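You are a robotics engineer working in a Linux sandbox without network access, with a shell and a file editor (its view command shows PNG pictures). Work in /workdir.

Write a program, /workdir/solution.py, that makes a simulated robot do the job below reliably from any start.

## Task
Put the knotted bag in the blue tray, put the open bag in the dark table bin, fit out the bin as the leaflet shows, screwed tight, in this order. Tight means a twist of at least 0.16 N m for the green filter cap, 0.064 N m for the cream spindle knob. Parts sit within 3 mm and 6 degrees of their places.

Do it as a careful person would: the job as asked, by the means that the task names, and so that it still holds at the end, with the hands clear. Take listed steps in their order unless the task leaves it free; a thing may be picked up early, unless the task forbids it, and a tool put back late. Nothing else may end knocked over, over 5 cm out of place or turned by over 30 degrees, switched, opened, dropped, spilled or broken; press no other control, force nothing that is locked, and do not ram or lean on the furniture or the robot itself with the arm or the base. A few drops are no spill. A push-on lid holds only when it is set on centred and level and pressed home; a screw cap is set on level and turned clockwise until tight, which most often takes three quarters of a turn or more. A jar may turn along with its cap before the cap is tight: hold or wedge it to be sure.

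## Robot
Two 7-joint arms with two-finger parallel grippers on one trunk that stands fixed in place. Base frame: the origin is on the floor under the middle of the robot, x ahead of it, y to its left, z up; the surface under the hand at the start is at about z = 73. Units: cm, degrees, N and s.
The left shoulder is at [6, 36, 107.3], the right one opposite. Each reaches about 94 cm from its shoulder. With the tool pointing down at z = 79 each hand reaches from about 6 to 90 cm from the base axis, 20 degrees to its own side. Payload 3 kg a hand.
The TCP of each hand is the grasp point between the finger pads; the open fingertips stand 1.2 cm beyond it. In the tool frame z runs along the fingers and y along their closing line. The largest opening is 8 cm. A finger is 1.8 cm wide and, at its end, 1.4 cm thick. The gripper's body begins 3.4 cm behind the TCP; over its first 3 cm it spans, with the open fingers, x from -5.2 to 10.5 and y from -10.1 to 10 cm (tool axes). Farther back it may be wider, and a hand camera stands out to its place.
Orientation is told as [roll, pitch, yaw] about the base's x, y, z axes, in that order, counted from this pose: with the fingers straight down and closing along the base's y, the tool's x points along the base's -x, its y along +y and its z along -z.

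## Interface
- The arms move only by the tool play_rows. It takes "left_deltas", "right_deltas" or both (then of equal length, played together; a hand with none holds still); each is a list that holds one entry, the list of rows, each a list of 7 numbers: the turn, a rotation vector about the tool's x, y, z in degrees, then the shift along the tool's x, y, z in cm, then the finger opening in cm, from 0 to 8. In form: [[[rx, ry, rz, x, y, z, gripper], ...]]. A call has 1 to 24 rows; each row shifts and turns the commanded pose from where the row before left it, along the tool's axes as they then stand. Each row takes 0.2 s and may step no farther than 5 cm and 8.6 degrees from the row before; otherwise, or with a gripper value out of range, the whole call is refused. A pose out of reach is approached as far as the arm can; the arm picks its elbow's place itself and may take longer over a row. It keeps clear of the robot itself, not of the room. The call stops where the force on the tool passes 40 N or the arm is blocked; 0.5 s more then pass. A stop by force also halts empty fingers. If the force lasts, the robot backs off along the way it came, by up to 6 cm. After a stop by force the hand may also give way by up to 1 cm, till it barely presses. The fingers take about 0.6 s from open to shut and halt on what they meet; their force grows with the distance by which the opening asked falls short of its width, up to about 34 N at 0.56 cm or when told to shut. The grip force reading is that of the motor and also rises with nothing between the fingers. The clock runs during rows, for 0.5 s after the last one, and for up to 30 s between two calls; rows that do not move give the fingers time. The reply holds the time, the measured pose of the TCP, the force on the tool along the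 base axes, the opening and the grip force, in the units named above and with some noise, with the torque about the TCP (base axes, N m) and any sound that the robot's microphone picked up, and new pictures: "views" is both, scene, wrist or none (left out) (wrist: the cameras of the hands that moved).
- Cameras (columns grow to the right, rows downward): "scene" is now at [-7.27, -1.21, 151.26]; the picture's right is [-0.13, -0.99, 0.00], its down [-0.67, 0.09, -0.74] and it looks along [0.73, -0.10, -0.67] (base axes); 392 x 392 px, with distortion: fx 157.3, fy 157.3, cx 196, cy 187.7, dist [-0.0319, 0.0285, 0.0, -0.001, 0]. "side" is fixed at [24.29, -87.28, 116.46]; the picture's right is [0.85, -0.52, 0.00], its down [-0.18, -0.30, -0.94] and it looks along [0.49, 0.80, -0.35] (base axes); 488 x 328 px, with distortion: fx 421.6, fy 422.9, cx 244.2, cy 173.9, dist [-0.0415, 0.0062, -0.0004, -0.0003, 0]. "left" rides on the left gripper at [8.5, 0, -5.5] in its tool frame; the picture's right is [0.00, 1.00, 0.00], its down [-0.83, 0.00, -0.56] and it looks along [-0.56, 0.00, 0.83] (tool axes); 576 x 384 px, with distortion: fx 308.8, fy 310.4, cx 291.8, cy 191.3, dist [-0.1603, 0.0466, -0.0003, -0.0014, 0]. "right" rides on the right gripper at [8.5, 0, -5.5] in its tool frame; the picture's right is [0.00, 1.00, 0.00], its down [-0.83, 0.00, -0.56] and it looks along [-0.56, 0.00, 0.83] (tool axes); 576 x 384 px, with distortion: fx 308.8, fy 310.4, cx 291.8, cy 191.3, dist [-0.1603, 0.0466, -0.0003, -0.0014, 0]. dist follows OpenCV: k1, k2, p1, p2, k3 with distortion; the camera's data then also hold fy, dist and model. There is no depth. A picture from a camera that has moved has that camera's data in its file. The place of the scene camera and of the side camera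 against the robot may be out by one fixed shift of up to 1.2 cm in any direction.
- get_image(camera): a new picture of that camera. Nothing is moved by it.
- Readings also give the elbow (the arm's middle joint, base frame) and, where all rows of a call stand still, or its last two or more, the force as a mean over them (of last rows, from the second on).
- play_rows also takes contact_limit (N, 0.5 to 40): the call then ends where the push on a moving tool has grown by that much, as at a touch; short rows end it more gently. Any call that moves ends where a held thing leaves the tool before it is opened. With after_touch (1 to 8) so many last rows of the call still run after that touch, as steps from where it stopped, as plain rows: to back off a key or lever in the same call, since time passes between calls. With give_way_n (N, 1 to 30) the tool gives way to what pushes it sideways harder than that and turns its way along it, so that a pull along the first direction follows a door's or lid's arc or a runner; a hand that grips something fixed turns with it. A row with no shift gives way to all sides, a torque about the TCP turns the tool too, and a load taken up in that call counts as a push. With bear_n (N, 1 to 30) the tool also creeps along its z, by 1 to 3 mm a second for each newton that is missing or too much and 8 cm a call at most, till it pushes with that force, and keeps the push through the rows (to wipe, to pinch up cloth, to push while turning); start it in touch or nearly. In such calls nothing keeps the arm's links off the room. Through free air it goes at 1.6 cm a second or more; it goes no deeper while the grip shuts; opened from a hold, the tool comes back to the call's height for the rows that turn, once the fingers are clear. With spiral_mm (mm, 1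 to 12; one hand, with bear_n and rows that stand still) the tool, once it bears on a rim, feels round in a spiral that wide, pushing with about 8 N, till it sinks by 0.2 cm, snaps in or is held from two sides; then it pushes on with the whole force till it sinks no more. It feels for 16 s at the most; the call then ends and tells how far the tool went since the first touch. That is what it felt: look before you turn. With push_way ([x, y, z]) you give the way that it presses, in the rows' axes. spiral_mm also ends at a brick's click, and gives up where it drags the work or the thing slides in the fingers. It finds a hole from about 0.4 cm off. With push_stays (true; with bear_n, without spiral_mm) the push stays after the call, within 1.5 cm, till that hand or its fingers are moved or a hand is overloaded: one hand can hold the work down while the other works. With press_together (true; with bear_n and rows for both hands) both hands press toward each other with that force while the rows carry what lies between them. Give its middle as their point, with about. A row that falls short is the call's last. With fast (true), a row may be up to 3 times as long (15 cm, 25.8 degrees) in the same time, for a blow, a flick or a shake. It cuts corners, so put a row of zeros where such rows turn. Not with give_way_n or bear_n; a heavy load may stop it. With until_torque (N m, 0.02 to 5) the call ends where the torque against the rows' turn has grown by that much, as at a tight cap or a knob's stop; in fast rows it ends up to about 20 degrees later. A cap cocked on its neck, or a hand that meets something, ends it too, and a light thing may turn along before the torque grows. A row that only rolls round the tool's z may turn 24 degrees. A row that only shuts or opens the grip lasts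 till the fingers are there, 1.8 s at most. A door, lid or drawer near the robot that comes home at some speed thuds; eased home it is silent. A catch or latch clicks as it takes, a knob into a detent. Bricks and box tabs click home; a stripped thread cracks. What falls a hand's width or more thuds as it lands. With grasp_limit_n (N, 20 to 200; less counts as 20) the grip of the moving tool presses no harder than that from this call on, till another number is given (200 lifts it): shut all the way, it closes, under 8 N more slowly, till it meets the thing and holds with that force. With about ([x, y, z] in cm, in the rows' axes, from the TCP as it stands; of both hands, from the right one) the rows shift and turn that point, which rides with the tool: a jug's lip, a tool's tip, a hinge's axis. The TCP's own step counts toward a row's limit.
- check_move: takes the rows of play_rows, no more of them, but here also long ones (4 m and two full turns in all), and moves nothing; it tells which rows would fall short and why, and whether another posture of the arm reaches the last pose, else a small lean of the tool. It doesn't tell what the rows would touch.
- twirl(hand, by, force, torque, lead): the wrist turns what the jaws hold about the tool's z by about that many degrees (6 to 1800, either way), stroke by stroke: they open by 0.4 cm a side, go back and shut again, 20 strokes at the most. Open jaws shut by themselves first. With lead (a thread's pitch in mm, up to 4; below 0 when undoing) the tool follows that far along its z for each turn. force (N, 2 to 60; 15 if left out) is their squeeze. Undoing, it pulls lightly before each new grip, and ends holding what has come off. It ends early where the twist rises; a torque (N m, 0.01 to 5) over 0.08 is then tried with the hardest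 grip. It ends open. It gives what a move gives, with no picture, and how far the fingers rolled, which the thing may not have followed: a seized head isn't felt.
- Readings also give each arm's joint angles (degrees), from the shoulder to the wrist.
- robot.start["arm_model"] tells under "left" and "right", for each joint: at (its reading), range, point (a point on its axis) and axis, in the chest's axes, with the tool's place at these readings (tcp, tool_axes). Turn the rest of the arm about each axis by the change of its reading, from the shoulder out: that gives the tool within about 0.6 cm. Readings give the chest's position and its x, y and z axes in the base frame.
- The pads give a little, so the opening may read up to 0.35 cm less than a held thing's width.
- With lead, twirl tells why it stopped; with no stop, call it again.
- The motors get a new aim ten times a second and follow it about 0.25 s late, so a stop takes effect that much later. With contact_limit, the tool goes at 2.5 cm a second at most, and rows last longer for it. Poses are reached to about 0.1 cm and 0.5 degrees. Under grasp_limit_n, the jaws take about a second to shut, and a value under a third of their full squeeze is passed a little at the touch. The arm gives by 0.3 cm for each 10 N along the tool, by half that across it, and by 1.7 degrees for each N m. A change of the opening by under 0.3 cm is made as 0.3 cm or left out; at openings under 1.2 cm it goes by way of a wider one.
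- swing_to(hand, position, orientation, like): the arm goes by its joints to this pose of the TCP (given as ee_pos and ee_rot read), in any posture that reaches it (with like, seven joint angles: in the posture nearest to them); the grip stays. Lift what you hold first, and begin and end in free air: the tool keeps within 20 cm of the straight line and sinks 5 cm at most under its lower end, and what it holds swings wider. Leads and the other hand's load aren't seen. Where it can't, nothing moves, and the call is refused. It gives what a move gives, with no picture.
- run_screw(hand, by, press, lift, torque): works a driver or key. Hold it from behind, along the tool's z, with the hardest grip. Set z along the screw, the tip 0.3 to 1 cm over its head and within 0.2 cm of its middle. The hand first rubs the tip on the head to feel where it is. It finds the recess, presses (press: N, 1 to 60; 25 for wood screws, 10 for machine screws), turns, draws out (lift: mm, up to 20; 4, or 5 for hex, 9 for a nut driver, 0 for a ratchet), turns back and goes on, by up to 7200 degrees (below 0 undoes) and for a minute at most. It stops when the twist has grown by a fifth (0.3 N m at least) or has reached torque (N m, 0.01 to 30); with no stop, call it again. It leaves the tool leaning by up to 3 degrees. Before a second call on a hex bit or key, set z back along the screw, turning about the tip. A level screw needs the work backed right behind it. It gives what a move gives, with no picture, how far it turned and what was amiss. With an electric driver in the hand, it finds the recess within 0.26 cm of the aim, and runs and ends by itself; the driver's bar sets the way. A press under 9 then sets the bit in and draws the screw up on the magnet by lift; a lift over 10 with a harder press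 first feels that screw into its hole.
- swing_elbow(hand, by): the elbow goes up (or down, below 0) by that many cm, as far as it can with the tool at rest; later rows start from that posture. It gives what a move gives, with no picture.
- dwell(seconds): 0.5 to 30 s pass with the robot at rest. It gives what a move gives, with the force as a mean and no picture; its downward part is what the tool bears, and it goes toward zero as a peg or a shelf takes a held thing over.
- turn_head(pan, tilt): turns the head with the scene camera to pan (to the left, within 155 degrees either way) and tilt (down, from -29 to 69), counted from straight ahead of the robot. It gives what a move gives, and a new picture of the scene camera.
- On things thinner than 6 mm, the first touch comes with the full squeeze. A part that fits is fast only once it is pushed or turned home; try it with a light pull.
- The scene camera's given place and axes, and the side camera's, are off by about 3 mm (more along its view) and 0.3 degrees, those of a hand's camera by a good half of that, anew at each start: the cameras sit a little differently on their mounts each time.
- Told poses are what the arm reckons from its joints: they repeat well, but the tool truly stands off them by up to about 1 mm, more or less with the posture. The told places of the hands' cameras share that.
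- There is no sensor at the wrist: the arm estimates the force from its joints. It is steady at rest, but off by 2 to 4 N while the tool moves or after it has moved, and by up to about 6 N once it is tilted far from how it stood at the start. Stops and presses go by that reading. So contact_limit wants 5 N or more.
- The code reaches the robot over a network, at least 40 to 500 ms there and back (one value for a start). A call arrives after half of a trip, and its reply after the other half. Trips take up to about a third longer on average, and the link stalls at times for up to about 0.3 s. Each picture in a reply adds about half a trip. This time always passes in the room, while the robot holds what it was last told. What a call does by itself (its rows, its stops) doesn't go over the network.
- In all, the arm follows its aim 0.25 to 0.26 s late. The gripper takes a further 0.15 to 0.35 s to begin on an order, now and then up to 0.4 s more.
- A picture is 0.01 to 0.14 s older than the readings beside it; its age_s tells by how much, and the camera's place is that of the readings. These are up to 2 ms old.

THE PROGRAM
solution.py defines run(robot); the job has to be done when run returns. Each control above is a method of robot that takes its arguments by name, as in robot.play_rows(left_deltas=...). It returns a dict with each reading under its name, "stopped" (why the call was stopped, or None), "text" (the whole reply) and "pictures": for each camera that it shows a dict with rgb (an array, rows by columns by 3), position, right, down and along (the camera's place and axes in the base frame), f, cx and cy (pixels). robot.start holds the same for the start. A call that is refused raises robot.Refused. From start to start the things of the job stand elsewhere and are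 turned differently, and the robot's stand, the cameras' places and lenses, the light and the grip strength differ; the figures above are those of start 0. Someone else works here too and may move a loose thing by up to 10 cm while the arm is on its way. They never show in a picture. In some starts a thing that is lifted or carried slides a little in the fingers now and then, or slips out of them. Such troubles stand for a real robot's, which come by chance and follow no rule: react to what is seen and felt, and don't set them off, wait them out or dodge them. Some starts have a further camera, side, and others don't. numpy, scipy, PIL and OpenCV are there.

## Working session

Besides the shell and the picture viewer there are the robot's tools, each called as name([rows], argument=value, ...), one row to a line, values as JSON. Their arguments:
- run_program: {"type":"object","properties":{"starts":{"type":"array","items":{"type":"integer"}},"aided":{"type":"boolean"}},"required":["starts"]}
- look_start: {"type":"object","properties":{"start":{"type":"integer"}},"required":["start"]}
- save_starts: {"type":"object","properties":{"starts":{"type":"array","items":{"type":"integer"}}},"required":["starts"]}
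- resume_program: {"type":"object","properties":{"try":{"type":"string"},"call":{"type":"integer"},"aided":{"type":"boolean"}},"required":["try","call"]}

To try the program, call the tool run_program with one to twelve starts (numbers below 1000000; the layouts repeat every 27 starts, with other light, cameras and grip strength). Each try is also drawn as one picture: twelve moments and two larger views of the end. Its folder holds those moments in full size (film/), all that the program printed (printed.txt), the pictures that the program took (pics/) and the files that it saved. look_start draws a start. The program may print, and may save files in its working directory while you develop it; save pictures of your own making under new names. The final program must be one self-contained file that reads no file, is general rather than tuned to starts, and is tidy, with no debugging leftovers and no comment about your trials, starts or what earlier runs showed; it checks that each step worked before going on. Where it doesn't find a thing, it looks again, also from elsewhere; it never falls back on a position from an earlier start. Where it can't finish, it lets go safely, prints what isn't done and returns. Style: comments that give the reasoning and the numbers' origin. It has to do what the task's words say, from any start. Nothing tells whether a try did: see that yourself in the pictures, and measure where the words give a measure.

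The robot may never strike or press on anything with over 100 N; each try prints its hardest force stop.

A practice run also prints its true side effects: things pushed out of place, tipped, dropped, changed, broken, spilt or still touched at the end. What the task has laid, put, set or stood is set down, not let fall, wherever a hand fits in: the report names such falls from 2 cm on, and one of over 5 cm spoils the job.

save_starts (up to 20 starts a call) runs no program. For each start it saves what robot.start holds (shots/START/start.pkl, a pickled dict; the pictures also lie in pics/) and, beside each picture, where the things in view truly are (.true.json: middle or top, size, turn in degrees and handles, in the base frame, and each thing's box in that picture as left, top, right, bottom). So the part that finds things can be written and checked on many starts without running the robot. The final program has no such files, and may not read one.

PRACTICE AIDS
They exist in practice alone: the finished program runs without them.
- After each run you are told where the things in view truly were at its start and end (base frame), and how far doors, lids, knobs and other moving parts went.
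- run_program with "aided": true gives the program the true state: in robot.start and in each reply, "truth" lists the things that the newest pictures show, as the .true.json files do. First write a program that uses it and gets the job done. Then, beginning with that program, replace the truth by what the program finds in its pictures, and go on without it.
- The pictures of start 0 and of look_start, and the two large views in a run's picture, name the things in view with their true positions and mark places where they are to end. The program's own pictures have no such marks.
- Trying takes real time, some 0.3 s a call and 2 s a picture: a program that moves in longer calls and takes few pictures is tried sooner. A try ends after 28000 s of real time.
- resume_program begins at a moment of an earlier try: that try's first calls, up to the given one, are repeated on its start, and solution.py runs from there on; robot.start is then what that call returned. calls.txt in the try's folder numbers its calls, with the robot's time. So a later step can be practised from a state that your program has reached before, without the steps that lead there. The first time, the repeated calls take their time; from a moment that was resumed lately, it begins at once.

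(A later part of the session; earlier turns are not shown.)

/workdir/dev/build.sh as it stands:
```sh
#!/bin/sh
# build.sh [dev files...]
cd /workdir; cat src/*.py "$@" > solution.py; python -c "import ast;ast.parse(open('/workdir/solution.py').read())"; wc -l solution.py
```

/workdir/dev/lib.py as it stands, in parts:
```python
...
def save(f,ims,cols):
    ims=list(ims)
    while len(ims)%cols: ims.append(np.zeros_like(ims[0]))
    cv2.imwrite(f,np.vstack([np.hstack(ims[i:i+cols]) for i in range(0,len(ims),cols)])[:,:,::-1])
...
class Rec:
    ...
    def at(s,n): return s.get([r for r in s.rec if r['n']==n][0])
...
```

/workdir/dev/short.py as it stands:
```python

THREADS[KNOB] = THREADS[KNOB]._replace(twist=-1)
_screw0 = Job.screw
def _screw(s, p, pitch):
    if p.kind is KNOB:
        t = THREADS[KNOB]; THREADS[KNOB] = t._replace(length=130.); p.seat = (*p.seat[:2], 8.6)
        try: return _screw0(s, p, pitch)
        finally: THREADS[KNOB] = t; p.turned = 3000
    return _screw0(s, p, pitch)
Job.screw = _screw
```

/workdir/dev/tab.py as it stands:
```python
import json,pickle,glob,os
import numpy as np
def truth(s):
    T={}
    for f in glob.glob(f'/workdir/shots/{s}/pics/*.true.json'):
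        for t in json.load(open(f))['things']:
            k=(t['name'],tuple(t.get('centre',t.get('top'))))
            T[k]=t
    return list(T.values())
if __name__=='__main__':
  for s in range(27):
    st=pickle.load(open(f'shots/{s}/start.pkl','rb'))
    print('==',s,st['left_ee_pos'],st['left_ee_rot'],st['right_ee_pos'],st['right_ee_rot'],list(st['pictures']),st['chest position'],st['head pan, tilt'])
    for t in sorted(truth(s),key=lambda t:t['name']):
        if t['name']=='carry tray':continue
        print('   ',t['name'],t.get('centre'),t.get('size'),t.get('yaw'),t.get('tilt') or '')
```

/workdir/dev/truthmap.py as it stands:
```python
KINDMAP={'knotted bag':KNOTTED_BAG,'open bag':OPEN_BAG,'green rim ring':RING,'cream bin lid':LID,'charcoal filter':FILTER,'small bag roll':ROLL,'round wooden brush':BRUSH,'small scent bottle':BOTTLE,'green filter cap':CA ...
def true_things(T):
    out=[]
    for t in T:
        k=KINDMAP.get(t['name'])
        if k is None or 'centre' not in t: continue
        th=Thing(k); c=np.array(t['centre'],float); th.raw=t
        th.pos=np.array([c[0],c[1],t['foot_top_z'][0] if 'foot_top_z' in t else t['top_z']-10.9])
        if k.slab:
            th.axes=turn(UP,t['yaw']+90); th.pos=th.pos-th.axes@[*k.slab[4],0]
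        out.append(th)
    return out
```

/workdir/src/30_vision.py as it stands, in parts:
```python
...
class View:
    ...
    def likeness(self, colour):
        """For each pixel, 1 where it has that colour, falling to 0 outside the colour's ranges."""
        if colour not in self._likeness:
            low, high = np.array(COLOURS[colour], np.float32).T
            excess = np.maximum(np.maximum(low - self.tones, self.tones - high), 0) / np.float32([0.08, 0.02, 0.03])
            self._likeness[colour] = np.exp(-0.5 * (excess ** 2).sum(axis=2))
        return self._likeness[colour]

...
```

```bash
cd /workdir && cat src/60_job.py
```

```text
# ------------------------------------------------------------------- the job

ATTEMPTS = 5


class Job:
    def __init__(self, robot):
        self.scene = Scene()
        self.arms = [Arm(robot, "left"), Arm(robot, "right")]
        self.arm = self.arms[0]     # the one at work

    # ---- getting about

    def travel(self, arm, pos, axes):
        """Up as far as is needed, across, and down to the pose."""
        height = max(crossing_height(self.scene, arm, (pos, axes)), min(arm.pos[2], pos[2]))
        corners = [(np.r_[end[:2], height], turned) for end, turned in ((arm.pos, arm.axes), (pos, axes))
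                   if height > end[2] + 0.2]
        arm.move(*corners, (pos, axes), step=2.5 if arm.held else 3.5)

    def descend(self, pos, axes):
        """Go the last stretch slowly, ready to stop."""
        arm = self.arm
        if not arm.play(arm.path((arm.pos, arm.axes), (pos, axes), 0.5), contact_limit=8.0):
            raise Trouble(f"the {arm.side} hand met something on its way down")

    def park(self, arm):
        place = np.array([45.0, 47.0 * arm.outward, 105.0])
        if np.linalg.norm(arm.pos - place) > 3:
            self.travel(arm, place, tool_axes(0))

    def use(self, arm):
        """Let this arm work, with the other one out of its way."""
        self.park(next(other for other in self.arms if other is not arm))
        self.arm = arm

    # ---- finding things

    def look(self, arm):
        """Take a picture, and notice in it whether a held part has slid in the fingers."""
        view = arm.look()
        if arm.held:
            kind = arm.held.kind
            foot, axis, found = fit_load(arm, view)
            top = foot - arm.held_pos + max(kind.height, kind.radius) * (axis - arm.held_axis)
            if found > 0.4 and max(np.linalg.norm(foot - arm.held_pos), np.linalg.norm(top)) > 0.3:
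                arm.held_pos, arm.held_axis = foot, axis
            view.in_hand = [arm.load]
        return view

    def lookouts(self):
        """Bring both cameras to one place after another high over the board, and yield their views."""
        for x, aside, z, pitch in ((62, 22, 116, 15), (68, 33, 112, 8), (56, 16, 108, 5), (52, 42, 112, 10)):
            middle = 0.0 if self.scene.bin.pos is None else np.clip(self.scene.bin.pos[1] - 5.5, -12, 12)
            # The hand that has farther to go inward waits for the other to make room.
            for arm in sorted(self.arms, key=lambda arm: (arm.pos[1] - middle) * arm.outward):
                axes = tool_axes(0, pitch)
                arm.opening = arm.opening if arm.held else 8.0
                self.travel(arm, np.array([x, middle + aside * arm.outward, z]) - axes @ CAMERA_MOUNT, axes)
                if not arm.board_hue.any():
                    calibrate_camera(arm)
            yield [self.look(arm) for arm in self.arms]

    def survey(self, wanted, views=()):
        """Find things from above, from two places and more if need be; then look closely for the rest."""
        views, missing = list(views), list(wanted)
        for count, pair in enumerate(self.lookouts()):
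            views += pair
            if count and not (missing := [thing for thing in missing if not self.find(thing, views)]):
                break
        for thing in missing:
            if thing.host is None or self.arm.held:
                raise Trouble(f"the {thing.name} is not to be seen")
            self.hunt(thing, views, [] if thing.pos is None else [thing.middle])
        return views

    def find(self, thing, views):
        """Find a thing in these views, where it was or standing elsewhere."""
        scene = self.scene
        if thing is scene.knotted_bag and scene.bin.pos is not None and scene.find_in_bin(views):
            return True
        return scene.search(thing, views) if thing.pos is None else scene.follow(thing, views)

    def close_views(self, spot, least_height):
        """Two pictures of a spot from different sides, as near as the room allows."""
        scene, views = self.scene, []
        self.use(self.arms[int(spot[1] < scene.bin.pos[1] + 2.0)])
        arm = self.arm
        arm.opening = 8.0
        yaws, heights, pitches = (grid.ravel() for grid in np.meshgrid(
            yaws_of(arm)[::3], least_height + np.arange(0.0, 20.0, 4.0), (-10.0, 10.0)))
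        axes = tool_axes(yaws, pitches)
        # The spot is to lie 22 degrees off the tool's axis: in the picture and clear of the fingers.
        sight = axes @ [-0.37, 0.0, 0.93]
        eyes = spot + sight * ((heights + 5.5) / sight[:, 2])[:, None]
        pos = eyes - axes @ CAMERA_MOUNT
        blocked = gaps(np.linspace(spot + 1.5 * UP, eyes, 12), scene.besides()).min(axis=0) < 0
        costs = (risk(arm, pos - 2.0 * UP, axes, 8.0, scene.besides(), ()) + 0.05 * heights + 3.0 * blocked
                 + np.where(arm.spare_reach(pos, axes) < 0.5, np.inf, 0.0))
        for _ in range(2):
            best = (costs + 0.002 * np.abs(yaws - arm.angles(arm.axes)[0])).argmin()
            if np.isfinite(costs[best]):
                self.travel(arm, pos[best], axes[best])
                views.append(arm.look())
                costs = costs + 2.0 * (np.cos(np.radians(yaws - yaws[best])) > 0.3)
        return views

    def hunt(self, part, views, spots):
        """Find a part that may have fallen: go and look at these spots, then wherever its colours show."""
        scene, kind, visited = self.scene, part.kind, []
        part.pos = part.rests_on = None
        due = all(earlier.seated for earlier in scene.parts[:scene.parts.index(part)])
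        suspects = [part.placed(*guess).middle for guess in scene.guesses(part, views, fallen=True)]
        for spot in suspects[:1] + spots + suspects[1:]:
            if len(visited) < 6 and all(np.linalg.norm(spot - other) > 4.0 for other in visited):
                visited.append(spot)
                close = self.close_views(spot, max(kind.height, 2 * kind.radius, 5.0) + 4.0)
                if close and (due and scene.find_in_seat(part, close) or scene.make_out(part, close)):
                    return
        raise Trouble(f"the {part.name} is not to be seen")

    def notice_changes(self, view, *known):
        """Find the loose things anew that are in this view no longer where they were."""
        for thing in self.scene.besides(*known):
            if thing.rests_on is None and not thing.askew:
                score, share = self.scene.colour_score(thing, [view], thing.pos, thing.axes)
                if share > 0.7 and score < 0.3 and not self.find(thing, [view]):
                    raise Trouble(f"the {thing.name} is no longer where it was")

    # ---- taking a part

    def arms_for(self, part):
        """Both arms, first the one on the side of the bin where the part and its seat are."""
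        on_left = part.pos[1] + part.home[1] > 2 * self.scene.bin.pos[1]
        return self.arms if on_left else self.arms[::-1]

    def choose_grip(self, part):
        """A grip that takes the part to its seat, else one from which it can be set down better."""
        planners = [plan_grip] * bool(part.tilt < 35) + [plan_rescue]
        return next((grip for planner, arm in itertools.product(planners, self.arms_for(part))
                     if (grip := planner(self.scene, arm, part))), None)

    def pin_down(self, part, views):
        """See exactly where the part is. True if that is about where it was thought to be."""
        scene, before = self.scene, part.placed(part.pos, part.axes)
        if part is scene.knotted_bag and part.rests_on is scene.bin:
            seen = scene.follow(scene.bin, views[-1:]) and scene.find_in_bin(views[:1])
        else:
            freedom = {"height": 0.5, "tilt": 6.0} if part.askew else {"height": 0.15}
            seen = scene.follow(part, views[-1:], **freedom)
            if seen and len(views) > 1 and np.linalg.norm(part.pos - before.pos) < 0.7:
                scene.follow(part, views, 0.4, **freedom)
        if not seen:
            raise Trouble(f"the {part.name} is no longer where it was")
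        return np.linalg.norm(part.middle - before.middle) < 1.0 and angle_between(part.axes, before.axes) < 10

    def draw_nearer(self, lid, spot, way, axes):
        """Slide the lid toward the robot with the fingertips on its near side."""
        arm = self.arm
        arm.opening = 8.0
        self.travel(arm, lid.pos + spot + 12.0 * UP, axes)
        if self.pin_down(lid, [arm.look()]):
            arm.opening = 0.0
            self.descend(lid.pos + spot + 0.8 * UP, axes)
            if not arm.feel(-1.6 * UP):
                raise Trouble(f"the fingertips do not meet the {lid.name}")
            arm.shift(-7.0 * GIVE * UP)
            arm.shift(way, step=0.5)
            arm.shift((2.0 + 7.0 * GIVE) * UP)
            lid.pos = lid.pos + way

    def come_down_on(self, part, grip):
        """Bring the open jaws round the part, looking twice on the way. False if it has moved meanwhile."""
        arm, kind = self.arm, part.kind

        def pose(lift):
            way = part.axes[:, 2] if part.tilt < 35 else UP
            return part.at(*grip.pos) + min(lift, 4.0) * way + max(lift - 4.0, 0.0) * UP, part.axes @ grip.axes

        arm.opening = 8.0
        self.travel(arm, *pose(max(8.0, BOARD_Z + 13.0 - pose(0.0)[0][2])))
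        views = [arm.look()]
        if not self.pin_down(part, views):
            return False
        self.notice_changes(views[0], part)
        arm.opening = grip.opening
        self.descend(*pose(1.0 + (kind.height - kind.grip if part.tilt < 35 else kind.radius + 1.3)))
        if not self.pin_down(part, views + [arm.look()]):
            return False
        self.descend(*pose(0.0))
        arm.settle(*pose(0.0), within=0.08)
        return True

    def take(self, part):
        """Grip the part. Returns the grip."""
        scene, kind = self.scene, part.kind
        for _ in range(8):
            grip = self.choose_grip(part)
            hard = kind is LID and part.tilt < 4 and (grip is None or grip.cost > 0.8)
            if hard and (drag := plan_drag(scene, self.arms_for(part)[0], part)):
                self.use(self.arms_for(part)[0])
                self.draw_nearer(part, *drag[1:])
                continue
            if grip is None:
                raise Trouble(f"no grip on the {part.name} is free and in reach")
            self.use(grip.arm)
            if self.come_down_on(part, grip):
                break
        else:
            raise Trouble(f"the {part.name} is never where it was last seen")
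        arm = self.arm
        arm.jaws(0.0)
        if not kind.widths[0] < arm.width < kind.widths[1]:
            raise Trouble(f"the jaws closed to {arm.width:.1f} cm on the {part.name}")
        # The jaws centre the part and set it square between them.
        arm.held, arm.held_pos = part, (part.pos - arm.pos) @ arm.axes
        arm.held_pos[1] = -grip.pos @ grip.axes[:, 1]
        arm.held_axis = unit(part.axes[:, 2] @ arm.axes * [1, 0, 1])
        if not part.seated:
            part.pos = part.rests_on = None
        return grip

    # ---- setting a part down

    def let_go(self, by=1.0):
        self.arm.held = None
        self.arm.jaws(min(self.arm.width + by, 8.0))

    def set_aside(self):
        """Set the held part on a free spot of the board, upright if the grip allows it."""
        arm, part = self.arm, self.arm.held
        plan = plan_set_down(self.scene, arm, part, arm.held_pos, arm.held_axis)
        if plan is None:
            raise Trouble(f"there is no room to set the {part.name} down")
        self.travel(arm, plan[1] + 3.0 * UP, plan[2])
        self.look(arm)
        arm.feel(-4.5 * UP)
        load = arm.load
        self.let_go()
        part.pos, part.axes = load.pos, load.axes
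        arm.move((arm.pos + (part.kind.radius + 4.0) * UP, arm.axes), step=1.5)
        # It drops onto the face that is nearest to level.
        axis = load.axes[:, 2]
        axis = unit(axis * [1, 1, 0]) if abs(axis[2]) < 0.7 else np.sign(axis[2]) * UP
        height = part.kind.height / 2
        part.pos = np.r_[load.middle[:2], BOARD_Z + (height if axis[2] else part.kind.radius)] - height * axis
        part.axes, part.askew = swing(UP, axis), bool(axis[2] < 1)

    def sight_seat(self, yaw):
        """Hover with the part short of its seat and then over it, and pin the seat down.

        Returns how far above the seat the rim is on which the part would land if it missed.
        """
        scene, arm, part = self.scene, self.arm, self.arm.held
        kind, host = part.kind, part.host
        stack = [thing for thing in scene.besides() if thing.base is host.base]
        rim = floor_under(part.home, stack, kind.radius) - part.home[2]
        # Set back from the camera, the part doesn't hide the seat; one held by its wall is aside anyway.
        back = (0.0 if kind.grip_radius else min(kind.radius, 3.0)) * tool_axes(yaw)[:, 0]
        for _ in range(4):
            before, views = part.home, []
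            for offset in ((rim + 5.0) * UP - back, (rim + 1.2) * UP):
                pose = arm.pose_for(part.home + offset, yaw)
                if views:
                    self.descend(*pose)
                else:
                    self.travel(arm, *pose)
                views.append(self.look(arm))
                if not scene.follow(host, views, 1.0 / len(views), height=0.15) and not self.find(host.base, views[-1:]):
                    self.survey([host.base])
                    break
                if np.linalg.norm(part.home - before) > 1.5:
                    break
            else:
                return rim
        raise Trouble(f"the {host.name} is never where it was last seen")

    def insert(self, yaw):
        """Lower the part into its seat. Where it lands on the rim, try again a little to each side.

        The seats have about a millimetre of play, and the bin would slide if the part were rubbed about on it.
        """
        arm, part = self.arm, self.arm.held
        rim = self.sight_seat(yaw)
        tries = np.vstack([lathe((radius, rim + 0.35), np.linspace(0, 2 * np.pi, count, endpoint=False))
                           for radius, count in ((0.0, 1), (0.11, 6), (0.22, 11))])
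        for offset in tries:
            arm.settle(*arm.pose_for(part.home + offset, yaw))
            arm.feel(-(rim + 1.0) * UP)
            if arm.load.pos[2] - part.home[2] < rim - 0.3:
                arm.feel(-(arm.load.pos[2] - part.home[2] + 1.4) * UP, limit=22.0 if part.kind in (RING, LID) else 12.0)
                if arm.load.pos[2] - part.home[2] < 0.3:
                    return
            arm.shift((part.home[2] + offset[2] - arm.load.pos[2]) * UP, step=0.5)
        raise Trouble(f"the {part.name} does not go into its seat")

    def lower_bag(self, yaw):
        arm, bag = self.arm, self.arm.held
        if bag.kind is KNOTTED_BAG:
            rim = self.sight_seat(yaw)
            arm.feel(-(rim + 2.2) * UP)
            if abs(arm.load.pos[2] - bag.home[2]) > 2.0:
                raise Trouble(f"the {bag.name} does not reach the floor of the {bag.host.name}")
            return self.let_go(by=4.0)
        # The open bag hangs a little toward the pinch. The fingers widen upward, so at the end the
        # pinch goes inward to pass the rim; the film yields.
        side = np.sign(arm.held_pos[1])
        arm.held_pos[1] = 4.4 * side
        self.sight_seat(yaw)
        for pinch, height in ((4.4, 4.5), (3.0, 0.2)):
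            arm.held_pos[1] = pinch * side
            self.descend(*arm.pose_for(bag.home + height * UP, yaw))
        self.let_go()

    # ---- screwing

    def stroke(self, part, by, press, shut=True, pieces=1):
        """Turn the hand clockwise about the part's axis. Returns the torque read after each piece of the way."""
        arm, thread, torques = self.arm, THREADS[part.kind], []
        options = {"bear_n": press, "push_way": [float(v) for v in -arm.axes[2]]} if press else {}
        if shut and not arm.held:
            arm.jaws(0.0, thread.squeeze)
            if not part.kind.widths[0] < arm.width < part.kind.widths[1]:
                raise Trouble(f"the jaws closed to {arm.width:.1f} cm on the {part.name}")
            arm.held = part
        angles = np.linspace(0, by / pieces, int(by / pieces / 8.0) + 2)[1:]
        for piece in range(pieces):
            lever = (arm.pos - part.pos) * [1, 1, 0]
            poses = [(arm.pos - lever + turn(UP, -a) @ lever, turn(UP, -a) @ arm.axes) for a in angles]
            rest = [(arm.pos, arm.axes)] * (3 if press and not piece else 0)     # time for the push to build up
            if not arm.play(rest + poses, **options):
                raise Trouble(f"the hand was stopped while turning the {part.name} ({arm.stopped})")
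            torques.append(arm.torque[2])
        if press:
            arm.shift(press * GIVE * UP)
        return torques

    def screw(self, part, pitch):
        """Run the part down its thread, stroke by stroke, until it bears the twist that the task asks."""
        arm, thread = self.arm, THREADS[part.kind]
        first, last = longest_stroke(arm, seat_risks(self.scene, arm, part, pitch))
        self.scene.move(part, arm.load.pos, np.eye(3))      # the fingers know its place better than the camera

        def go_back(yaw):
            arm.held, arm.opening = None, part.kind.widths[1] + 0.7
            arm.play([(arm.pos, arm.axes)] + arm.path((arm.pos, arm.axes), grip_pose(part.kind, part.home, UP, yaw, pitch), 1.0))

        go_back(first)
        while part.turned < thread.length + 720 and first > last:
            # A light push starts the thread.
            self.stroke(part, first - last, thread.press if part.kind is CAP or part.turned < 120 else 0.0)
            part.turned += first - last
            go_back(first)
            if part.turned > thread.length:
                # The torque reading has an offset that changes with the posture, so the same slow turn
                # is made with open and with shut jaws. The pads slip over the part in jerks; the peaks count.
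                way = min(first - last, 30.0)
                idle = self.stroke(part, way, 0.0, shut=False, pieces=6)
                go_back(first)
                loaded = self.stroke(part, way, thread.press * (part.kind is CAP), pieces=6)
                part.turned += way
                if np.mean(np.sort(loaded)[-3:] - np.sort(idle)[-3:]) > thread.twist + 0.1:
                    return
                go_back(first)
        part.turned = 0.0
        raise Trouble(f"the {part.name} does not get tight")

    # ---- the steps

    def fit(self, part):
        """Bring one part to its seat, fasten it, and see that it is there."""
        scene, screwed = self.scene, part.kind in THREADS
        if part.seated and not screwed:
            return
        for _ in range(4):
            grip = self.take(part)
            if grip.yaw is not None:
                break
            self.set_aside()
        else:
            raise Trouble(f"the {part.name} can't be stood up")
        arm = self.arm
        if part.kind in BAGS:
            self.lower_bag(grip.yaw)
        else:
            if not part.seated:
                self.insert(grip.yaw)
            part.pos, part.axes, part.rests_on = part.home, np.eye(3), part.host
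            if screwed:
                self.screw(part, grip.pitch)
            self.let_go()
        arm.shift(4.0 * UP)
        arm.opening = 8.0
        arm.move((arm.pos + 4.0 * UP, arm.axes))
        views = [arm.look()]
        scene.follow(part.host, views, 0.6)
        if not scene.find_in_seat(part, views):
            raise Trouble(f"the {part.name} does not show in its place")

    def free_hand(self):
        """Get the working hand empty and clear, without dropping anything."""
        arm = self.arm
        if arm.held and not arm.held.seated:
            return self.set_aside()
        if arm.force[2] > 8.0:
            arm.shift(arm.force[2] * GIVE * UP)
        self.let_go()
        arm.shift(np.clip(104.0 - arm.pos[2], 0.0, 10.0) * UP, step=1.5)

    def recover(self, part):
        """After a trouble, find out anew where everything is."""
        scene = self.scene
        self.free_hand()
        under_hand = np.r_[self.arm.pos[:2], floor_under(self.arm.pos, scene.besides())]
        spot = under_hand if part.pos is None else part.middle
        views = self.survey([thing for thing in scene.things if thing is not part and not thing.seated])
        if not (part is scene.knotted_bag and scene.find_in_bin(views)):
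            self.hunt(part, views, [spot, part.home])

    def run(self):
        """Do the steps in order. Returns the parts that are not done."""
        parts = self.scene.parts
        try:
            self.survey(self.scene.things)
        except Trouble as trouble:
            print(f"Cannot begin: {trouble}.")
            return parts
        for index, part in enumerate(parts):
            for attempt in range(ATTEMPTS):
                try:
                    if attempt:
                        self.recover(part)
                    self.fit(part)
                    break
                except Trouble as trouble:
                    print(f"Trouble with the {part.name}: {trouble}.")
            else:
                return parts[index:]
        return []

    def withdraw(self):
        try:
            if self.arm.held:
                self.free_hand()
            for arm in self.arms:
                self.park(arm)
        except Trouble as trouble:
            print(f"Could not withdraw: {trouble}.")


def run(robot):
    job = Job(robot)
    left_over = job.run()
    job.withdraw()
    print("Not done: " + ", ".join(part.name for part in left_over) if left_over else "All parts are in place.")
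```

```bash
cd /workdir && sh dev/build.sh dev/hook.py dev/short.py && python -c "import ast;ast.parse(open('solution.py').read())" && nproc && free -g && cat dev/lg.sh dev/fs.py dev/t6.py
```

```text
1593 solution.py
2
               total        used        free      shared  buff/cache   available
Mem:               3           0           3           0           0           3
Swap:              0           0           0
# lg.sh RUN [from-call to-call] ; with a range also the single calls
if [ -n "$2" ]; then awk -v a=$2 -v b=$3 '{n=substr($1,2)+0} n>=a&&n<=b' $1/log.txt; else grep -v '\]     \. ' $1/log.txt; fi | sed 's/np.float64//g; s/array//g; s/, /,/g; s/  */ /g; s/\[ /[/g; s/ \]/]/g; s/\([ \[,-]\)0\./\1./g' | cut -c1-${W:-200}
# summary of fits in logs
import re,sys,numpy as np,collections
D=collections.defaultdict(list)
for f in sys.argv[1:]:
    ph='survey'
    for l in open(f+'/log.txt'):
        if 'STEP' in l: ph='take'; st=l.split('STEP')[1].strip()
        elif 'sight_seat' in l and 'File' not in l: ph='seat:'+st
        elif '] ' in l and ' leave ' in l: ph='leave'
        m=re.search(r'fit (.*?) (\d+) merit (\S+) edges (\S+) .*ERR \[(.*?)\]',l)
        if m:
            e=np.array(m[5].split(),float)
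            if np.linalg.norm(e)<2: D[(m[1],ph)].append([float(m[3]),float(m[4]),*e])
np.set_printoptions(precision=2,suppress=True)
for k in sorted(D):
    a=np.array(D[k]); print(*k,len(a),f'merit {a[:,0].min():.2f}/{a[:,0].mean():.2f} edges {a[:,1].min():.2f}/{a[:,1].mean():.2f} err {np.hypot(a[:,2],a[:,3]).mean():.2f}/{np.hypot(a[:,2],a[:,3]).max():.2f} z {a[:,4].mean():.2f}'.replace('0.','.'))
# planner on all true layouts
from lib import *
import time,sys
from multiprocessing import Pool
def scene_of(T):
    sc=Scene(); T=list(T)
    for t in sc.things:
        c=[u for u in T if u.kind is t.kind]
        if c: T.remove(c[0]); t.pos,t.axes=c[0].pos,c[0].axes
    sc.knotted_bag.rests_on=sc.bin
    return sc
def one(s):
    st=pickle.load(open(f'/workdir/shots/{s}/start.pkl','rb')); j=Job(FakeRobot(st)); j.scene=sc=scene_of(true_things(truth(s))); out=f'{s}: '; t0=time.time()
    if sc.bin.pos is None: sc.bin.pos=np.r_[sc.knotted_bag.pos[:2],BOARD_Z]
    for p in sc.parts:
        if p.pos is not None:
            g=j.choose_grip(p)
            for _ in range(5):
              if p.kind is LID and (g is None or g.cost>.6):
                d=plan_drag(sc,j.arms[0],p)
                if d: p.pos=p.pos+d[1]; out+=f'DRAG{d[1][:2]}{j.arms[0].angles(d[2]).round()}'; g=j.choose_grip(p)
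            out+=f'{p.name[-3:]} {g.arm.side[0]}{g.cost:.1f},{g.pitch},{g.pick_yaw:.0f},{g.put_yaw:.0f}' if g else p.name+' NONE!!!'
            out+=f'>{longest_stroke(g.arm,seat_risks(sc,g.arm,p,g.pitch))[1]:.0f} ' if g and p.kind in THREADS else ' '
        p.pos,p.axes,p.rests_on=p.home,np.eye(3),p.host
    return out+f'{time.time()-t0:.0f}s'
if __name__=='__main__': print('\n'.join(Pool(2).map(one,eval(sys.argv[1]))))
```

run_program(starts=[12,6,8,0], aided=true)

```text
start 12: the program ran to its end; ended at 60 s after 27 calls; force stops 0; side effects: none; picture: runs/018_start12/film.png
truly, at the start (base frame, cm): knotted bag middle [73.1, 3.5, 83.8], turned -90.0 degrees; carry tray top [65.6, 32.2, 74.3], turned -90.0 degrees; open bag middle [65.6, 18.0, 78.6]; green rim ring middle [83.6, 31.7, 75.0], turned -90.0 degrees; cream bin lid middle [85.1, 16.3, 75.7], turned -90.0 degrees; charcoal filter middle [69.2, -20.6, 75.0], turned -94.0 degrees; small bag roll middle [57.5, -15.0, 77.0], turned 130.0 degrees; small bag roll middle [75.6, -28.0, 77.0], turned -90.0 degrees; round wooden brush middle [64.6, -36.0, 77.7], turned -90.0 degrees; small scent bottle middle [74.6, -36.0, 78.8], turned -90.0 degrees; green filter cap middle [62.6, -28.0, 75.2], turned -90.0 degrees; cream spindle knob middle [55.8, -37.5, 74.8], turned -67.0 degrees; cream spindle knob middle [68.6, -28.0, 74.8], turned -90.0 degrees; blue tray middle [65.6, 32.2, 75.6], turned -90.0 degrees; dark table bin middle [73.1, -2.0, 81.2], turned -90.0 degrees; beige work board middle [74.1, -1.5, 73.4], turned -90.0 degrees
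truly, at the end (base frame, cm): knotted bag middle [65.8, 32.3, 82.6], turned -90.0 degrees; carry tray top [65.6, 32.2, 74.3], turned -90.0 degrees; open bag middle [65.6, 18.0, 78.6]; dark table bin top [73.1, 3.5, 75.5], turned -90.0 degrees; green rim ring middle [83.6, 31.7, 75.0], turned -90.0 degrees; cream bin lid middle [85.1, 16.3, 75.7], turned -90.0 degrees; charcoal filter middle [69.2, -20.6, 75.0], turned -94.0 degrees; small bag roll middle [57.5, -15.0, 77.0], turned 130.0 degrees; small bag roll middle [75.6, -28.0, 77.0], turned -90.0 degrees; round wooden brush middle [64.6, -36.0, 77.7], turned -90.0 degrees; small scent bottle middle [74.6, -36.0, 78.8], turned -90.0 degrees; green filter cap middle [62.6, -28.0, 75.2], turned -90.0 degrees; cream spindle knob middle [55.8, -37.5, 74.8], turned -67.0 degrees; cream spindle knob middle [68.6, -28.0, 74.8], turned -90.0 degrees; blue tray middle [65.6, 32.2, 75.6], turned -90.0 degrees; dark table bin middle [73.1, -2.0, 81.2], turned -90.0 degrees
CRASH

start 6: the program ran to its end; ended at 37 s after 15 calls; force stops 0; side effects: none; picture: runs/018_start6/film.png
truly, at the start (base frame, cm): knotted bag middle [73.1, 3.5, 83.8], turned -90.0 degrees; carry tray top [65.6, 32.2, 74.3], turned -90.0 degrees; open bag middle [65.6, 18.0, 78.6]; green rim ring middle [83.6, 31.7, 75.0], turned -90.0 degrees; cream bin lid middle [85.1, 16.3, 75.7], turned -90.0 degrees; charcoal filter middle [73.9, -18.0, 75.0], turned -98.0 degrees; small bag roll middle [57.2, -17.8, 77.0], turned 140.0 degrees; small bag roll middle [75.6, -28.0, 77.0], turned -90.0 degrees; round wooden brush middle [63.3, -40.6, 77.7], turned 171.0 degrees; small scent bottle middle [71.0, -32.6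, 78.8], turned -1.0 degrees; green filter cap middle [62.6, -28.0, 75.2], turned -90.0 degrees; cream spindle knob middle [68.6, -20.0, 74.8], turned -90.0 degrees; cream spindle knob middle [76.3, -40.5, 74.8], turned 57.0 degrees; blue tray middle [65.6, 32.2, 75.6], turned -90.0 degrees; dark table bin middle [73.1, -2.0, 81.2], turned -90.0 degrees; beige work board middle [74.1, -1.5, 73.4], turned -90.0 degrees
truly, at the end (base frame, cm): knotted bag middle [73.1, 3.5, 83.8], turned -90.0 degrees; carry tray top [65.6, 32.2, 74.3], turned -90.0 degrees; open bag middle [65.6, 18.0, 78.6]; dark table bin top [73.1, 3.5, 75.5], turned -90.0 degrees; green rim ring middle [83.6, 31.7, 75.0], turned -90.0 degrees; cream bin lid middle [85.1, 16.3, 75.7], turned -90.0 degrees; charcoal filter middle [73.9, -18.0, 75.0], turned -98.0 degrees; small bag roll middle [57.2, -17.8, 77.0], turned 140.0 degrees; small bag roll middle [75.6, -28.0, 77.0], turned -90.0 degrees; round wooden brush middle [63.3, -40.6, 77.7], turned 171.0 degrees; small scent bottle middle [71.0, -32.6, 78.8], turned -1.0 degrees; green filter cap middle [62.6, -28.0, 75.2], turned -90.0 degrees; cream spindle knob middle [68.6, -20.0, 74.8], turned -90.0 degrees; cream spindle knob middle [76.3, -40.5, 74.8], turned 57.0 degrees; dark table bin middle [73.1, -2.0, 81.2], turned -90.0 degrees; beige work board middle [74.1, -1.5, 73.4], turned -90.0 degrees
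CRASH

start 8: the program ran to its end; ended at 61 s after 28 calls; force stops 0; side effects: none; picture: runs/018_start8/film.png
truly, at the start (base frame, cm): knotted bag middle [73.1, 3.5, 83.8], turned -90.0 degrees; carry tray top [65.6, 32.2, 74.3], turned -90.0 degrees; open bag middle [65.6, 18.0, 78.6]; green rim ring middle [84.4, 34.9, 75.0], turned -152.0 degrees; cream bin lid middle [85.1, 16.3, 75.7], turned -90.0 degrees; charcoal filter middle [84.4, -14.1, 75.0], turned -80.0 degrees; small bag roll middle [58.8, -12.3, 77.0], turned -93.0 degrees; small bag roll middle [75.6, -28.0, 77.0], turned -90.0 degrees; round wooden brush middle [62.5, -21.8, 77.7], turned 14.0 degrees; small scent bottle middle [74.6, -36.0, 78.8], turned -90.0 degrees; green filter cap middle [62.6, -28.0, 75.2], turned -90.0 degrees; cream spindle knob middle [61.1, -40.4, 74.8], turned -166.0 degrees; cream spindle knob middle [67.1, -41.1, 74.8], turned -30.0 degrees; blue tray middle [65.6, 32.2, 75.6], turned -90.0 degrees; dark table bin middle [73.1, -2.0, 81.2], turned -90.0 degrees; beige work board middle [74.1, -1.5, 73.4], turned -90.0 degrees
truly, at the end (base frame, cm): knotted bag middle [65.1, 32.2, 82.6], turned -90.0 degrees; carry tray top [65.6, 32.2, 74.3], turned -90.0 degrees; open bag middle [65.6, 18.0, 78.6]; dark table bin top [73.1, 3.5, 75.5], turned -90.0 degrees; green rim ring middle [84.4, 34.9, 75.0], turned -152.0 degrees; cream bin lid middle [85.1, 16.3, 75.7], turned -90.0 degrees; charcoal filter middle [84.4, -14.1, 75.0], turned -80.0 degrees; small bag roll middle [58.8, -12.3, 77.0], turned -93.0 degrees; small bag roll middle [75.6, -28.0, 77.0], turned -90.0 degrees; round wooden brush middle [62.5, -21.8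, 77.7], turned 14.0 degrees; small scent bottle middle [74.6, -36.0, 78.8], turned -90.0 degrees; green filter cap middle [62.6, -28.0, 75.2], turned -90.0 degrees; cream spindle knob middle [61.1, -40.4, 74.8], turned -166.0 degrees; cream spindle knob middle [67.1, -41.1, 74.8], turned -30.0 degrees; blue tray middle [65.6, 32.2, 75.6], turned -90.0 degrees; dark table bin middle [73.1, -2.0, 81.2], turned -90.0 degrees
CRASH

start 0: the program ran to its end; ended at 33 s after 13 calls; force stops 0; side effects: none; picture: runs/018_start0/film.png
truly, at the start (base frame, cm): knotted bag middle [73.1, -6.5, 83.8], turned -90.0 degrees; carry tray top [65.6, 22.2, 74.3], turned -90.0 degrees; open bag middle [65.6, 8.0, 78.6]; green rim ring middle [81.9, 28.6, 75.0], turned -84.0 degrees; cream bin lid middle [85.1, 6.3, 75.7], turned -90.0 degrees; charcoal filter middle [60.9, -24.8, 75.0], turned 73.0 degrees; small bag roll middle [75.6, -30.0, 77.0], turned -90.0 degrees; small bag roll middle [75.6, -38.0, 77.0], turned -90.0 degrees; round wooden brush middle [62.9, -50.0, 77.7], turned 50.0 degrees; small scent bottle middle [74.6, -46.0, 78.8], turned -90.0 degrees; green filter cap middle [62.6, -38.0, 75.2], turned -90.0 degrees; cream spindle knob middle [85.0, -24.3, 74.8], turned 111.0 degrees; cream spindle knob middle [81.7, -49.4, 74.8], turned -124.0 degrees; blue tray middle [65.6, 22.2, 75.6], turned -90.0 degrees; dark table bin middle [73.1, -12.0, 81.2], turned -90.0 degrees; beige work board middle [74.1, -11.5, 73.4], turned -90.0 degrees
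truly, at the end (base frame, cm): knotted bag middle [73.1, -6.5, 83.8], turned -90.0 degrees; carry tray top [65.6, 22.2, 74.3], turned -90.0 degrees; open bag middle [65.6, 8.0, 78.6]; dark table bin top [73.1, -6.5, 75.5], turned -90.0 degrees; green rim ring middle [81.9, 28.6, 75.0], turned -84.0 degrees; cream bin lid middle [85.1, 6.3, 75.7], turned -90.0 degrees; charcoal filter middle [60.9, -24.8, 75.0], turned 73.0 degrees; small bag roll middle [75.6, -30.0, 77.0], turned -90.0 degrees; small bag roll middle [75.6, -38.0, 77.0], turned -90.0 degrees; round wooden brush middle [62.9, -50.0, 77.7], turned 50.0 degrees; small scent bottle middle [74.6, -46.0, 78.8], turned -90.0 degrees; green filter cap middle [62.6, -38.0, 75.2], turned -90.0 degrees; cream spindle knob middle [85.0, -24.3, 74.8], turned 111.0 degrees; cream spindle knob middle [81.7, -49.4, 74.8], turned -124.0 degrees; dark table bin middle [73.1, -12.0, 81.2], turned -90.0 degrees; beige work board middle [74.1, -11.5, 73.4], turned -90.0 degrees
CRASH
```

```bash
cd /workdir && for s in 12 6 0; do echo == $s; sh dev/lg.sh runs/018_start$s | grep -v 'fit .* [468] merit\| search' | tail -22; done
```

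```text
== 12
[27 60s] _run(_Spy(robot))
 ~~~~^^^^^^^^^^^^^
 File "solution.py",line 1501,in run
 left_over = job.run()
 File "solution.py",line 1481,in run
 self.fit(part)
 ~~~~~~~~^^^^^^
 File "solution.py",line 1545,in g
 t0 = time.process_time(); r = f(*a,**k); _S['dt'] = time.process_time() - t0
 ~^^^^^^^^^
 File "solution.py",line 1444,in fit
 scene.follow(part.host,views,.6)
 ~~~~~~~~~~~~^^^^^^^^^^^^^^^^^^^^^^^
 File "solution.py",line 850,in follow
 if fit.merit < .2 and thing.rests_on is None and self.search(thing,views,max(fit.merit + .15,.1)):
 ~~~~~~~~~~~^^^^^^^^^^^^^^^^^^^^^^^^^^^^^^^^^^^^^^^^^^
 File "solution.py",line 1546,in g
 if after: after(r,*a,**k)
 ~~~~~^^^^^^^^^^^^
TypeError: <lambda>() takes 4 positional arguments but 5 were given

[27 60s] END cpu 17
== 6
[15 37s] fit bin 1 merit -.45 edges .20 [64.99 -6.46 73.9] d [-1.01 .54 .] axis [. . 1.] yaw -26.1 ERR [-8.11 -9.96 .] yaw -90.0 tilt 0
[15 37s] fit bin 1 merit -.24 edges .27 [65.82 4.31 73.9] d [-1.18 .31 .] axis [. . 1.] yaw 1.2 ERR [-7.28 .81 .] yaw -90.0 tilt 0
[15 37s] fit bin 1 merit -.46 edges .26 [71.64 -.92 73.9] d [.64 .08 .] axis [. . 1.] yaw 10.3 ERR [-1.46 -4.42 .] yaw -90.0 tilt 0
[15 37s] grip = self.take(part)
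 File "solution.py",line 1255,in take
 if self.come_down_on(part,grip):
 ~~~~~~~~~~~~~~~~~^^^^^^^^^^^^
 File "solution.py",line 1236,in come_down_on
 if not self.pin_down(part,views + [arm.look()]):
 ~~~~~~~~~~~~~^^^^^^^^^^^^^^^^^^^^^^^^^^^^
 File "solution.py",line 1195,in pin_down
 seen = scene.follow(scene.bin,views[-1:]) and scene.find_in_bin(views[:1])
 ~~~~~~~~~~~~^^^^^^^^^^^^^^^^^^^^^^^
 File "solution.py",line 850,in follow
 if fit.merit < .2 and thing.rests_on is None and self.search(thing,views,max(fit.merit + .15,.1)):
 ~~~~~~~~~~~^^^^^^^^^^^^^^^^^^^^^^^^^^^^^^^^^^^^^^^^^^
 File "solution.py",line 1546,in g
 if after: after(r,*a,**k)
 ~~~~~^^^^^^^^^^^^
TypeError: <lambda>() takes 4 positional arguments but 5 were given

[15 37s] END cpu 17
== 0
[13 33s] fit bin 1 merit -.28 edges .31 [73.12 -6.42 73.9] d [2.12 .58 .] axis [. . 1.] yaw 7.1 ERR [.02 .08 .] yaw -90.0 tilt 0
[13 33s] fit bin 1 merit -.20 edges .34 [65.93 -11.43 73.9] d [.93 .57 .] axis [. . 1.] yaw 43.3 ERR [-7.17 -4.93 .] yaw -90.0 tilt 0
[13 33s] lution.py",line 1424,in fit
 grip = self.take(part)
 File "solution.py",line 1255,in take
 if self.come_down_on(part,grip):
 ~~~~~~~~~~~~~~~~~^^^^^^^^^^^^
 File "solution.py",line 1231,in come_down_on
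 if not self.pin_down(part,views):
 ~~~~~~~~~~~~~^^^^^^^^^^^^^
 File "solution.py",line 1195,in pin_down
 seen = scene.follow(scene.bin,views[-1:]) and scene.find_in_bin(views[:1])
 ~~~~~~~~~~~~^^^^^^^^^^^^^^^^^^^^^^^
 File "solution.py",line 850,in follow
 if fit.merit < .2 and thing.rests_on is None and self.search(thing,views,max(fit.merit + .15,.1)):
 ~~~~~~~~~~~^^^^^^^^^^^^^^^^^^^^^^^^^^^^^^^^^^^^^^^^^^
 File "solution.py",line 1546,in g
 if after: after(r,*a,**k)
 ~~~~~^^^^^^^^^^^^
TypeError: <lambda>() takes 4 positional arguments but 5 were given

[13 33s] END cpu 17
```

```bash
cd /workdir && for s in 12 6 0 8; do echo == $s; sh dev/lg.sh runs/018_start$s | awk '/STEP/{p=1} p' | grep '^\[' | head -16; done; python dev/fs.py runs/018_start*; cat dev/ov.py
```

```text
== 12
[10 12s] STEP knotted bag
[10 12s] grip knotted bag ('left',.33,5.800000000000001,([.,.,.]),0,(0.0)) 1.1s
[13 32s] fit bin 1 merit .42 edges .66 [72.97 3.41 73.9] d [. .06 .] axis [. . 1.] yaw -.1 ERR [-.13 -.09 .] yaw -90.0 tilt 0
[15 35s] fit bin 1 merit .27 edges .70 [72.98 3.41 73.9] d [. .01 .] axis [. . 1.] yaw -.1 ERR [-.12 -.09 .] yaw -90.0 tilt 0
[17 40s] sight_seat
[20 47s] held knotted bag d [-.63 -. .38] tilt -.9 found .33 TRUE d [-.13 .1 .01] 1
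[20 47s] fit tray 1 merit .75 edges 1.00 [65.57 32.08 73.96] d [-. .08 .06] axis [. . 1.] yaw -.4 ERR [-.03 -.12 .06] yaw -90.0 tilt 0
[22 50s] held knotted bag d [-3.94 . .21] tilt -11.9 found .22 TRUE d [-.08 .13 .09] 1
[22 50s] fit tray 2 merit .77 edges 1.00 [65.45 32.08 73.96] d [-.12 -.01 .01] axis [. . 1.] yaw -.1 ERR [-.15 -.12 .06] yaw -90.0 tilt 0
[23 56s] leave 
[27 60s] fit tray 1 merit -.34 edges .71 [65.47 32.05 73.96] d [.02 -.02 .] axis [. . 1.] yaw -.3 ERR [-.13 -.15 .06] yaw -90.0 tilt 0
[27 60s] fit tray 1 merit -.32 edges .33 [55.21 29.98 73.9] d [-1.79 -1.02 .] axis [. . 1.] yaw 29.5 ERR [-10.39 -2.22 .] yaw -90.0 tilt 0
[27 60s] fit tray 1 merit -.04 edges .53 [59.27 32.08 73.9] d [-.73 .08 .] axis [. . 1.] yaw -.1 ERR [-6.33 -.12 .] yaw -90.0 tilt 0
[27 60s] fit tray 1 merit -.05 edges .51 [59.27 32.08 73.9] d [-.73 2.08 .] axis [. . 1.] yaw -.2 ERR [-6.33 -.12 .] yaw -90.0 tilt 0
[27 60s] _run(_Spy(robot))
[27 60s] END cpu 17
== 6
[10 14s] STEP knotted bag
[10 14s] grip knotted bag ('left',.33,5.800000000000001,([.,.,.]),0,(0.0)) 1.0s
[13 34s] fit bin 1 merit .37 edges .68 [73.01 3.51 73.9] d [-.04 -.16 .] axis [. . 1.] yaw .0 ERR [-.09 .01 .] yaw -90.0 tilt 0
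[15 37s] fit bin 1 merit .19 edges .73 [73.04 3.52 73.9] d [.03 .01 .] axis [. . 1.] yaw .1 ERR [-.06 .02 .] yaw -90.0 tilt 0
[15 37s] fit bin 1 merit -.45 edges .20 [64.99 -6.46 73.9] d [-1.01 .54 .] axis [. . 1.] yaw -26.1 ERR [-8.11 -9.96 .] yaw -90.0 tilt 0
[15 37s] fit bin 1 merit -.24 edges .27 [65.82 4.31 73.9] d [-1.18 .31 .] axis [. . 1.] yaw 1.2 ERR [-7.28 .81 .] yaw -90.0 tilt 0
[15 37s] fit bin 1 merit -.46 edges .26 [71.64 -.92 73.9] d [.64 .08 .] axis [. . 1.] yaw 10.3 ERR [-1.46 -4.42 .] yaw -90.0 tilt 0
[15 37s] grip = self.take(part)
[15 37s] END cpu 17
== 0
[10 12s] STEP knotted bag
[10 12s] grip knotted bag ('left',.37,5.800000000000001,([.,-15., .]),-15,(0.0)) .9s
[13 33s] fit bin 1 merit -.01 edges .57 [73.13 -6.42 73.9] d [-.07 .05 .] axis [. . 1.] yaw .1 ERR [.03 .08 .] yaw -90.0 tilt 0
[13 33s] fit bin 1 merit -.26 edges .26 [63.49 -14.83 73.9] d [-.51 -.83 .] axis [. . 1.] yaw 58.9 ERR [-9.61 -8.33 .] yaw -90.0 tilt 0
[13 33s] fit bin 1 merit -.28 edges .31 [73.12 -6.42 73.9] d [2.12 .58 .] axis [. . 1.] yaw 7.1 ERR [.02 .08 .] yaw -90.0 tilt 0
[13 33s] fit bin 1 merit -.20 edges .34 [65.93 -11.43 73.9] d [.93 .57 .] axis [. . 1.] yaw 43.3 ERR [-7.17 -4.93 .] yaw -90.0 tilt 0
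[13 33s] lution.py",line 1424,in fit
[13 33s] END cpu 17
== 8
[10 12s] STEP knotted bag
[10 12s] grip knotted bag ('left',.33,5.800000000000001,([.,.,.]),0,(0.0)) 1.0s
[13 32s] fit bin 1 merit .34 edges .67 [73.14 3.5 73.9] d [.01 .05 .] axis [. . 1.] yaw -.0 ERR [.04 -. .] yaw -90.0 tilt 0
[15 35s] fit bin 1 merit .33 edges .71 [73.14 3.49 73.9] d [-. -.01 .] axis [. . 1.] yaw -.0 ERR [.04 -.01 .] yaw -90.0 tilt 0
[18 41s] sight_seat
[21 48s] held knotted bag d [-1.11 . .41] tilt -3.9 found .26 TRUE d [.09 -.04 -.04] 0
[21 48s] fit tray 1 merit .70 edges .88 [65.29 32.19 74.01] d [-.25 -.05 .11] axis [. . 1.] yaw -.2 ERR [-.31 -.01 .11] yaw -90.0 tilt 0
[23 51s] held knotted bag d [-4.34 -. -.21] tilt -13.8 found .27 TRUE d [.05 .04 -.06] 0
[23 51s] fit tray 2 merit .61 edges .99 [65.6 32.18 74.04] d [.31 -.01 .04] axis [. . 1.] yaw -.1 ERR [. -.02 .14] yaw -90.0 tilt 0
[24 56s] leave 
[28 61s] fit tray 1 merit -.34 edges .65 [65.63 32.22 74.04] d [.03 .04 .] axis [. . 1.] yaw -.0 ERR [.03 .02 .14] yaw -90.0 tilt 0
[28 61s] fit tray 1 merit -.55 edges .21 [56.63 36.2 73.9] d [-1.37 .2 .] axis [. . 1.] yaw -35.2 ERR [-8.97 4. .] yaw -90.0 tilt 0
[28 61s] fit tray 1 merit -.55 edges .22 [59.39 29.71 73.9] d [-.61 .71 .] axis [. . 1.] yaw 4.0 ERR [-6.21 -2.49 .] yaw -90.0 tilt 0
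[28 61s] fit tray 1 merit -.29 edges .42 [59.22 32.33 73.9] d [-.78 -1.67 .] axis [. . 1.] yaw -1.9 ERR [-6.38 .13 .] yaw -90.0 tilt 0
[28 61s] _run(_Spy(robot))
[28 61s] END cpu 17
bag roll survey 12 merit .52/.58 edges .66/.73 err .15/.25 z .00
bin survey 9 merit .21/.32 edges .42/.53 err .15/.26 z .00
bin take 8 merit -.28/.20 edges .31/.63 err .09/.16 z .00
brush survey 4 merit .37/.49 edges .64/.69 err .16/.16 z .00
filter survey 4 merit .60/.72 edges .74/.85 err .20/.23 z .00
filter cap survey 4 merit .77/.79 edges .83/.85 err .17/.23 z .00
lid survey 5 merit .35/.43 edges .59/.67 err .17/.28 z .00
open bag survey 4 merit .23/.30 edges .31/.33 err .22/.32 z .00
rim ring survey 4 merit .59/.66 edges .67/.71 err .16/.32 z .00
scent bottle survey 4 merit .66/.70 edges .76/.80 err .18/.25 z .00
spindle knob survey 12 merit .09/.45 edges .38/.61 err .29/.68 z .00
tray leave 2 merit -.34/-.34 edges .65/.68 err .12/.20 z .10
tray seat:knotted bag 4 merit .61/.71 edges .88/.97 err .16/.31 z .09
tray survey 12 merit -.18/.39 edges .29/.59 err .29/.87 z .00
# ov.py run:n:thingname ... overlay of fit started from truth
from lib import *
NAMES={'knotted bag':'knotted bag','open bag':'open bag','rim ring':'green rim ring','lid':'cream bin lid','filter':'charcoal filter','bag roll':'small bag roll','brush':'round wooden brush','scent bottle':'small scent bottle','filter cap':'green filter cap','spindle knob':'cream spindle knob','tray':'blue tray','bin':'dark table bin'}
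if __name__=='__main__':
  ims=[]; C={}
  for s in sys.argv[1:]:
    run,n,name=s.split(':'); R=C.get(run) or C.setdefault(run,Rec(run)); r,a,sc,part,v=R.at(int(n))
    t=part if name in part.name else [t for t in sc.things if name in t.name][0]
    if t is a.held: pos,axes,m=t.pos,t.axes,0
    else: m,pos,axes=sc.fit(t,[v],t.pos,t.axes,1.)
    P=edges_of_kind(t.kind,sc.besides(t))(v,pos,axes)[0]
    ims.append(draw(v,P,size=330,g=.6,txt=f'{s} {m:.2f} {sc.colour_score(t,[v],pos,axes)[0]:.2f}'))
  save('../v/a.png',ims,4)
```

```bash
cd /workdir/dev && cat > cm.py <<'E'
# cm.py run:n:name ... picture + likeness of the thing's colour
from lib import *
ims=[]
for s in sys.argv[1:]:
    run,n,name=s.split(':'); r,a,sc,part,v=Rec(run).at(int(n))
    t=[t for t in sc.things if name in t.name][0]
    im=np.clip(v.image,0,255).astype(np.uint8); l=(v.likeness(t.kind.colour)*255).astype(np.uint8)
    ims+=[cv2.resize(im[::-1,::-1],(432,288)),cv2.resize(np.dstack([l]*3)[::-1,::-1],(432,288))]
save('../v/a.png',ims,2)
E
python cm.py 018_start0:13:bin 018_start6:15:bin
```

```text
(no output)
```

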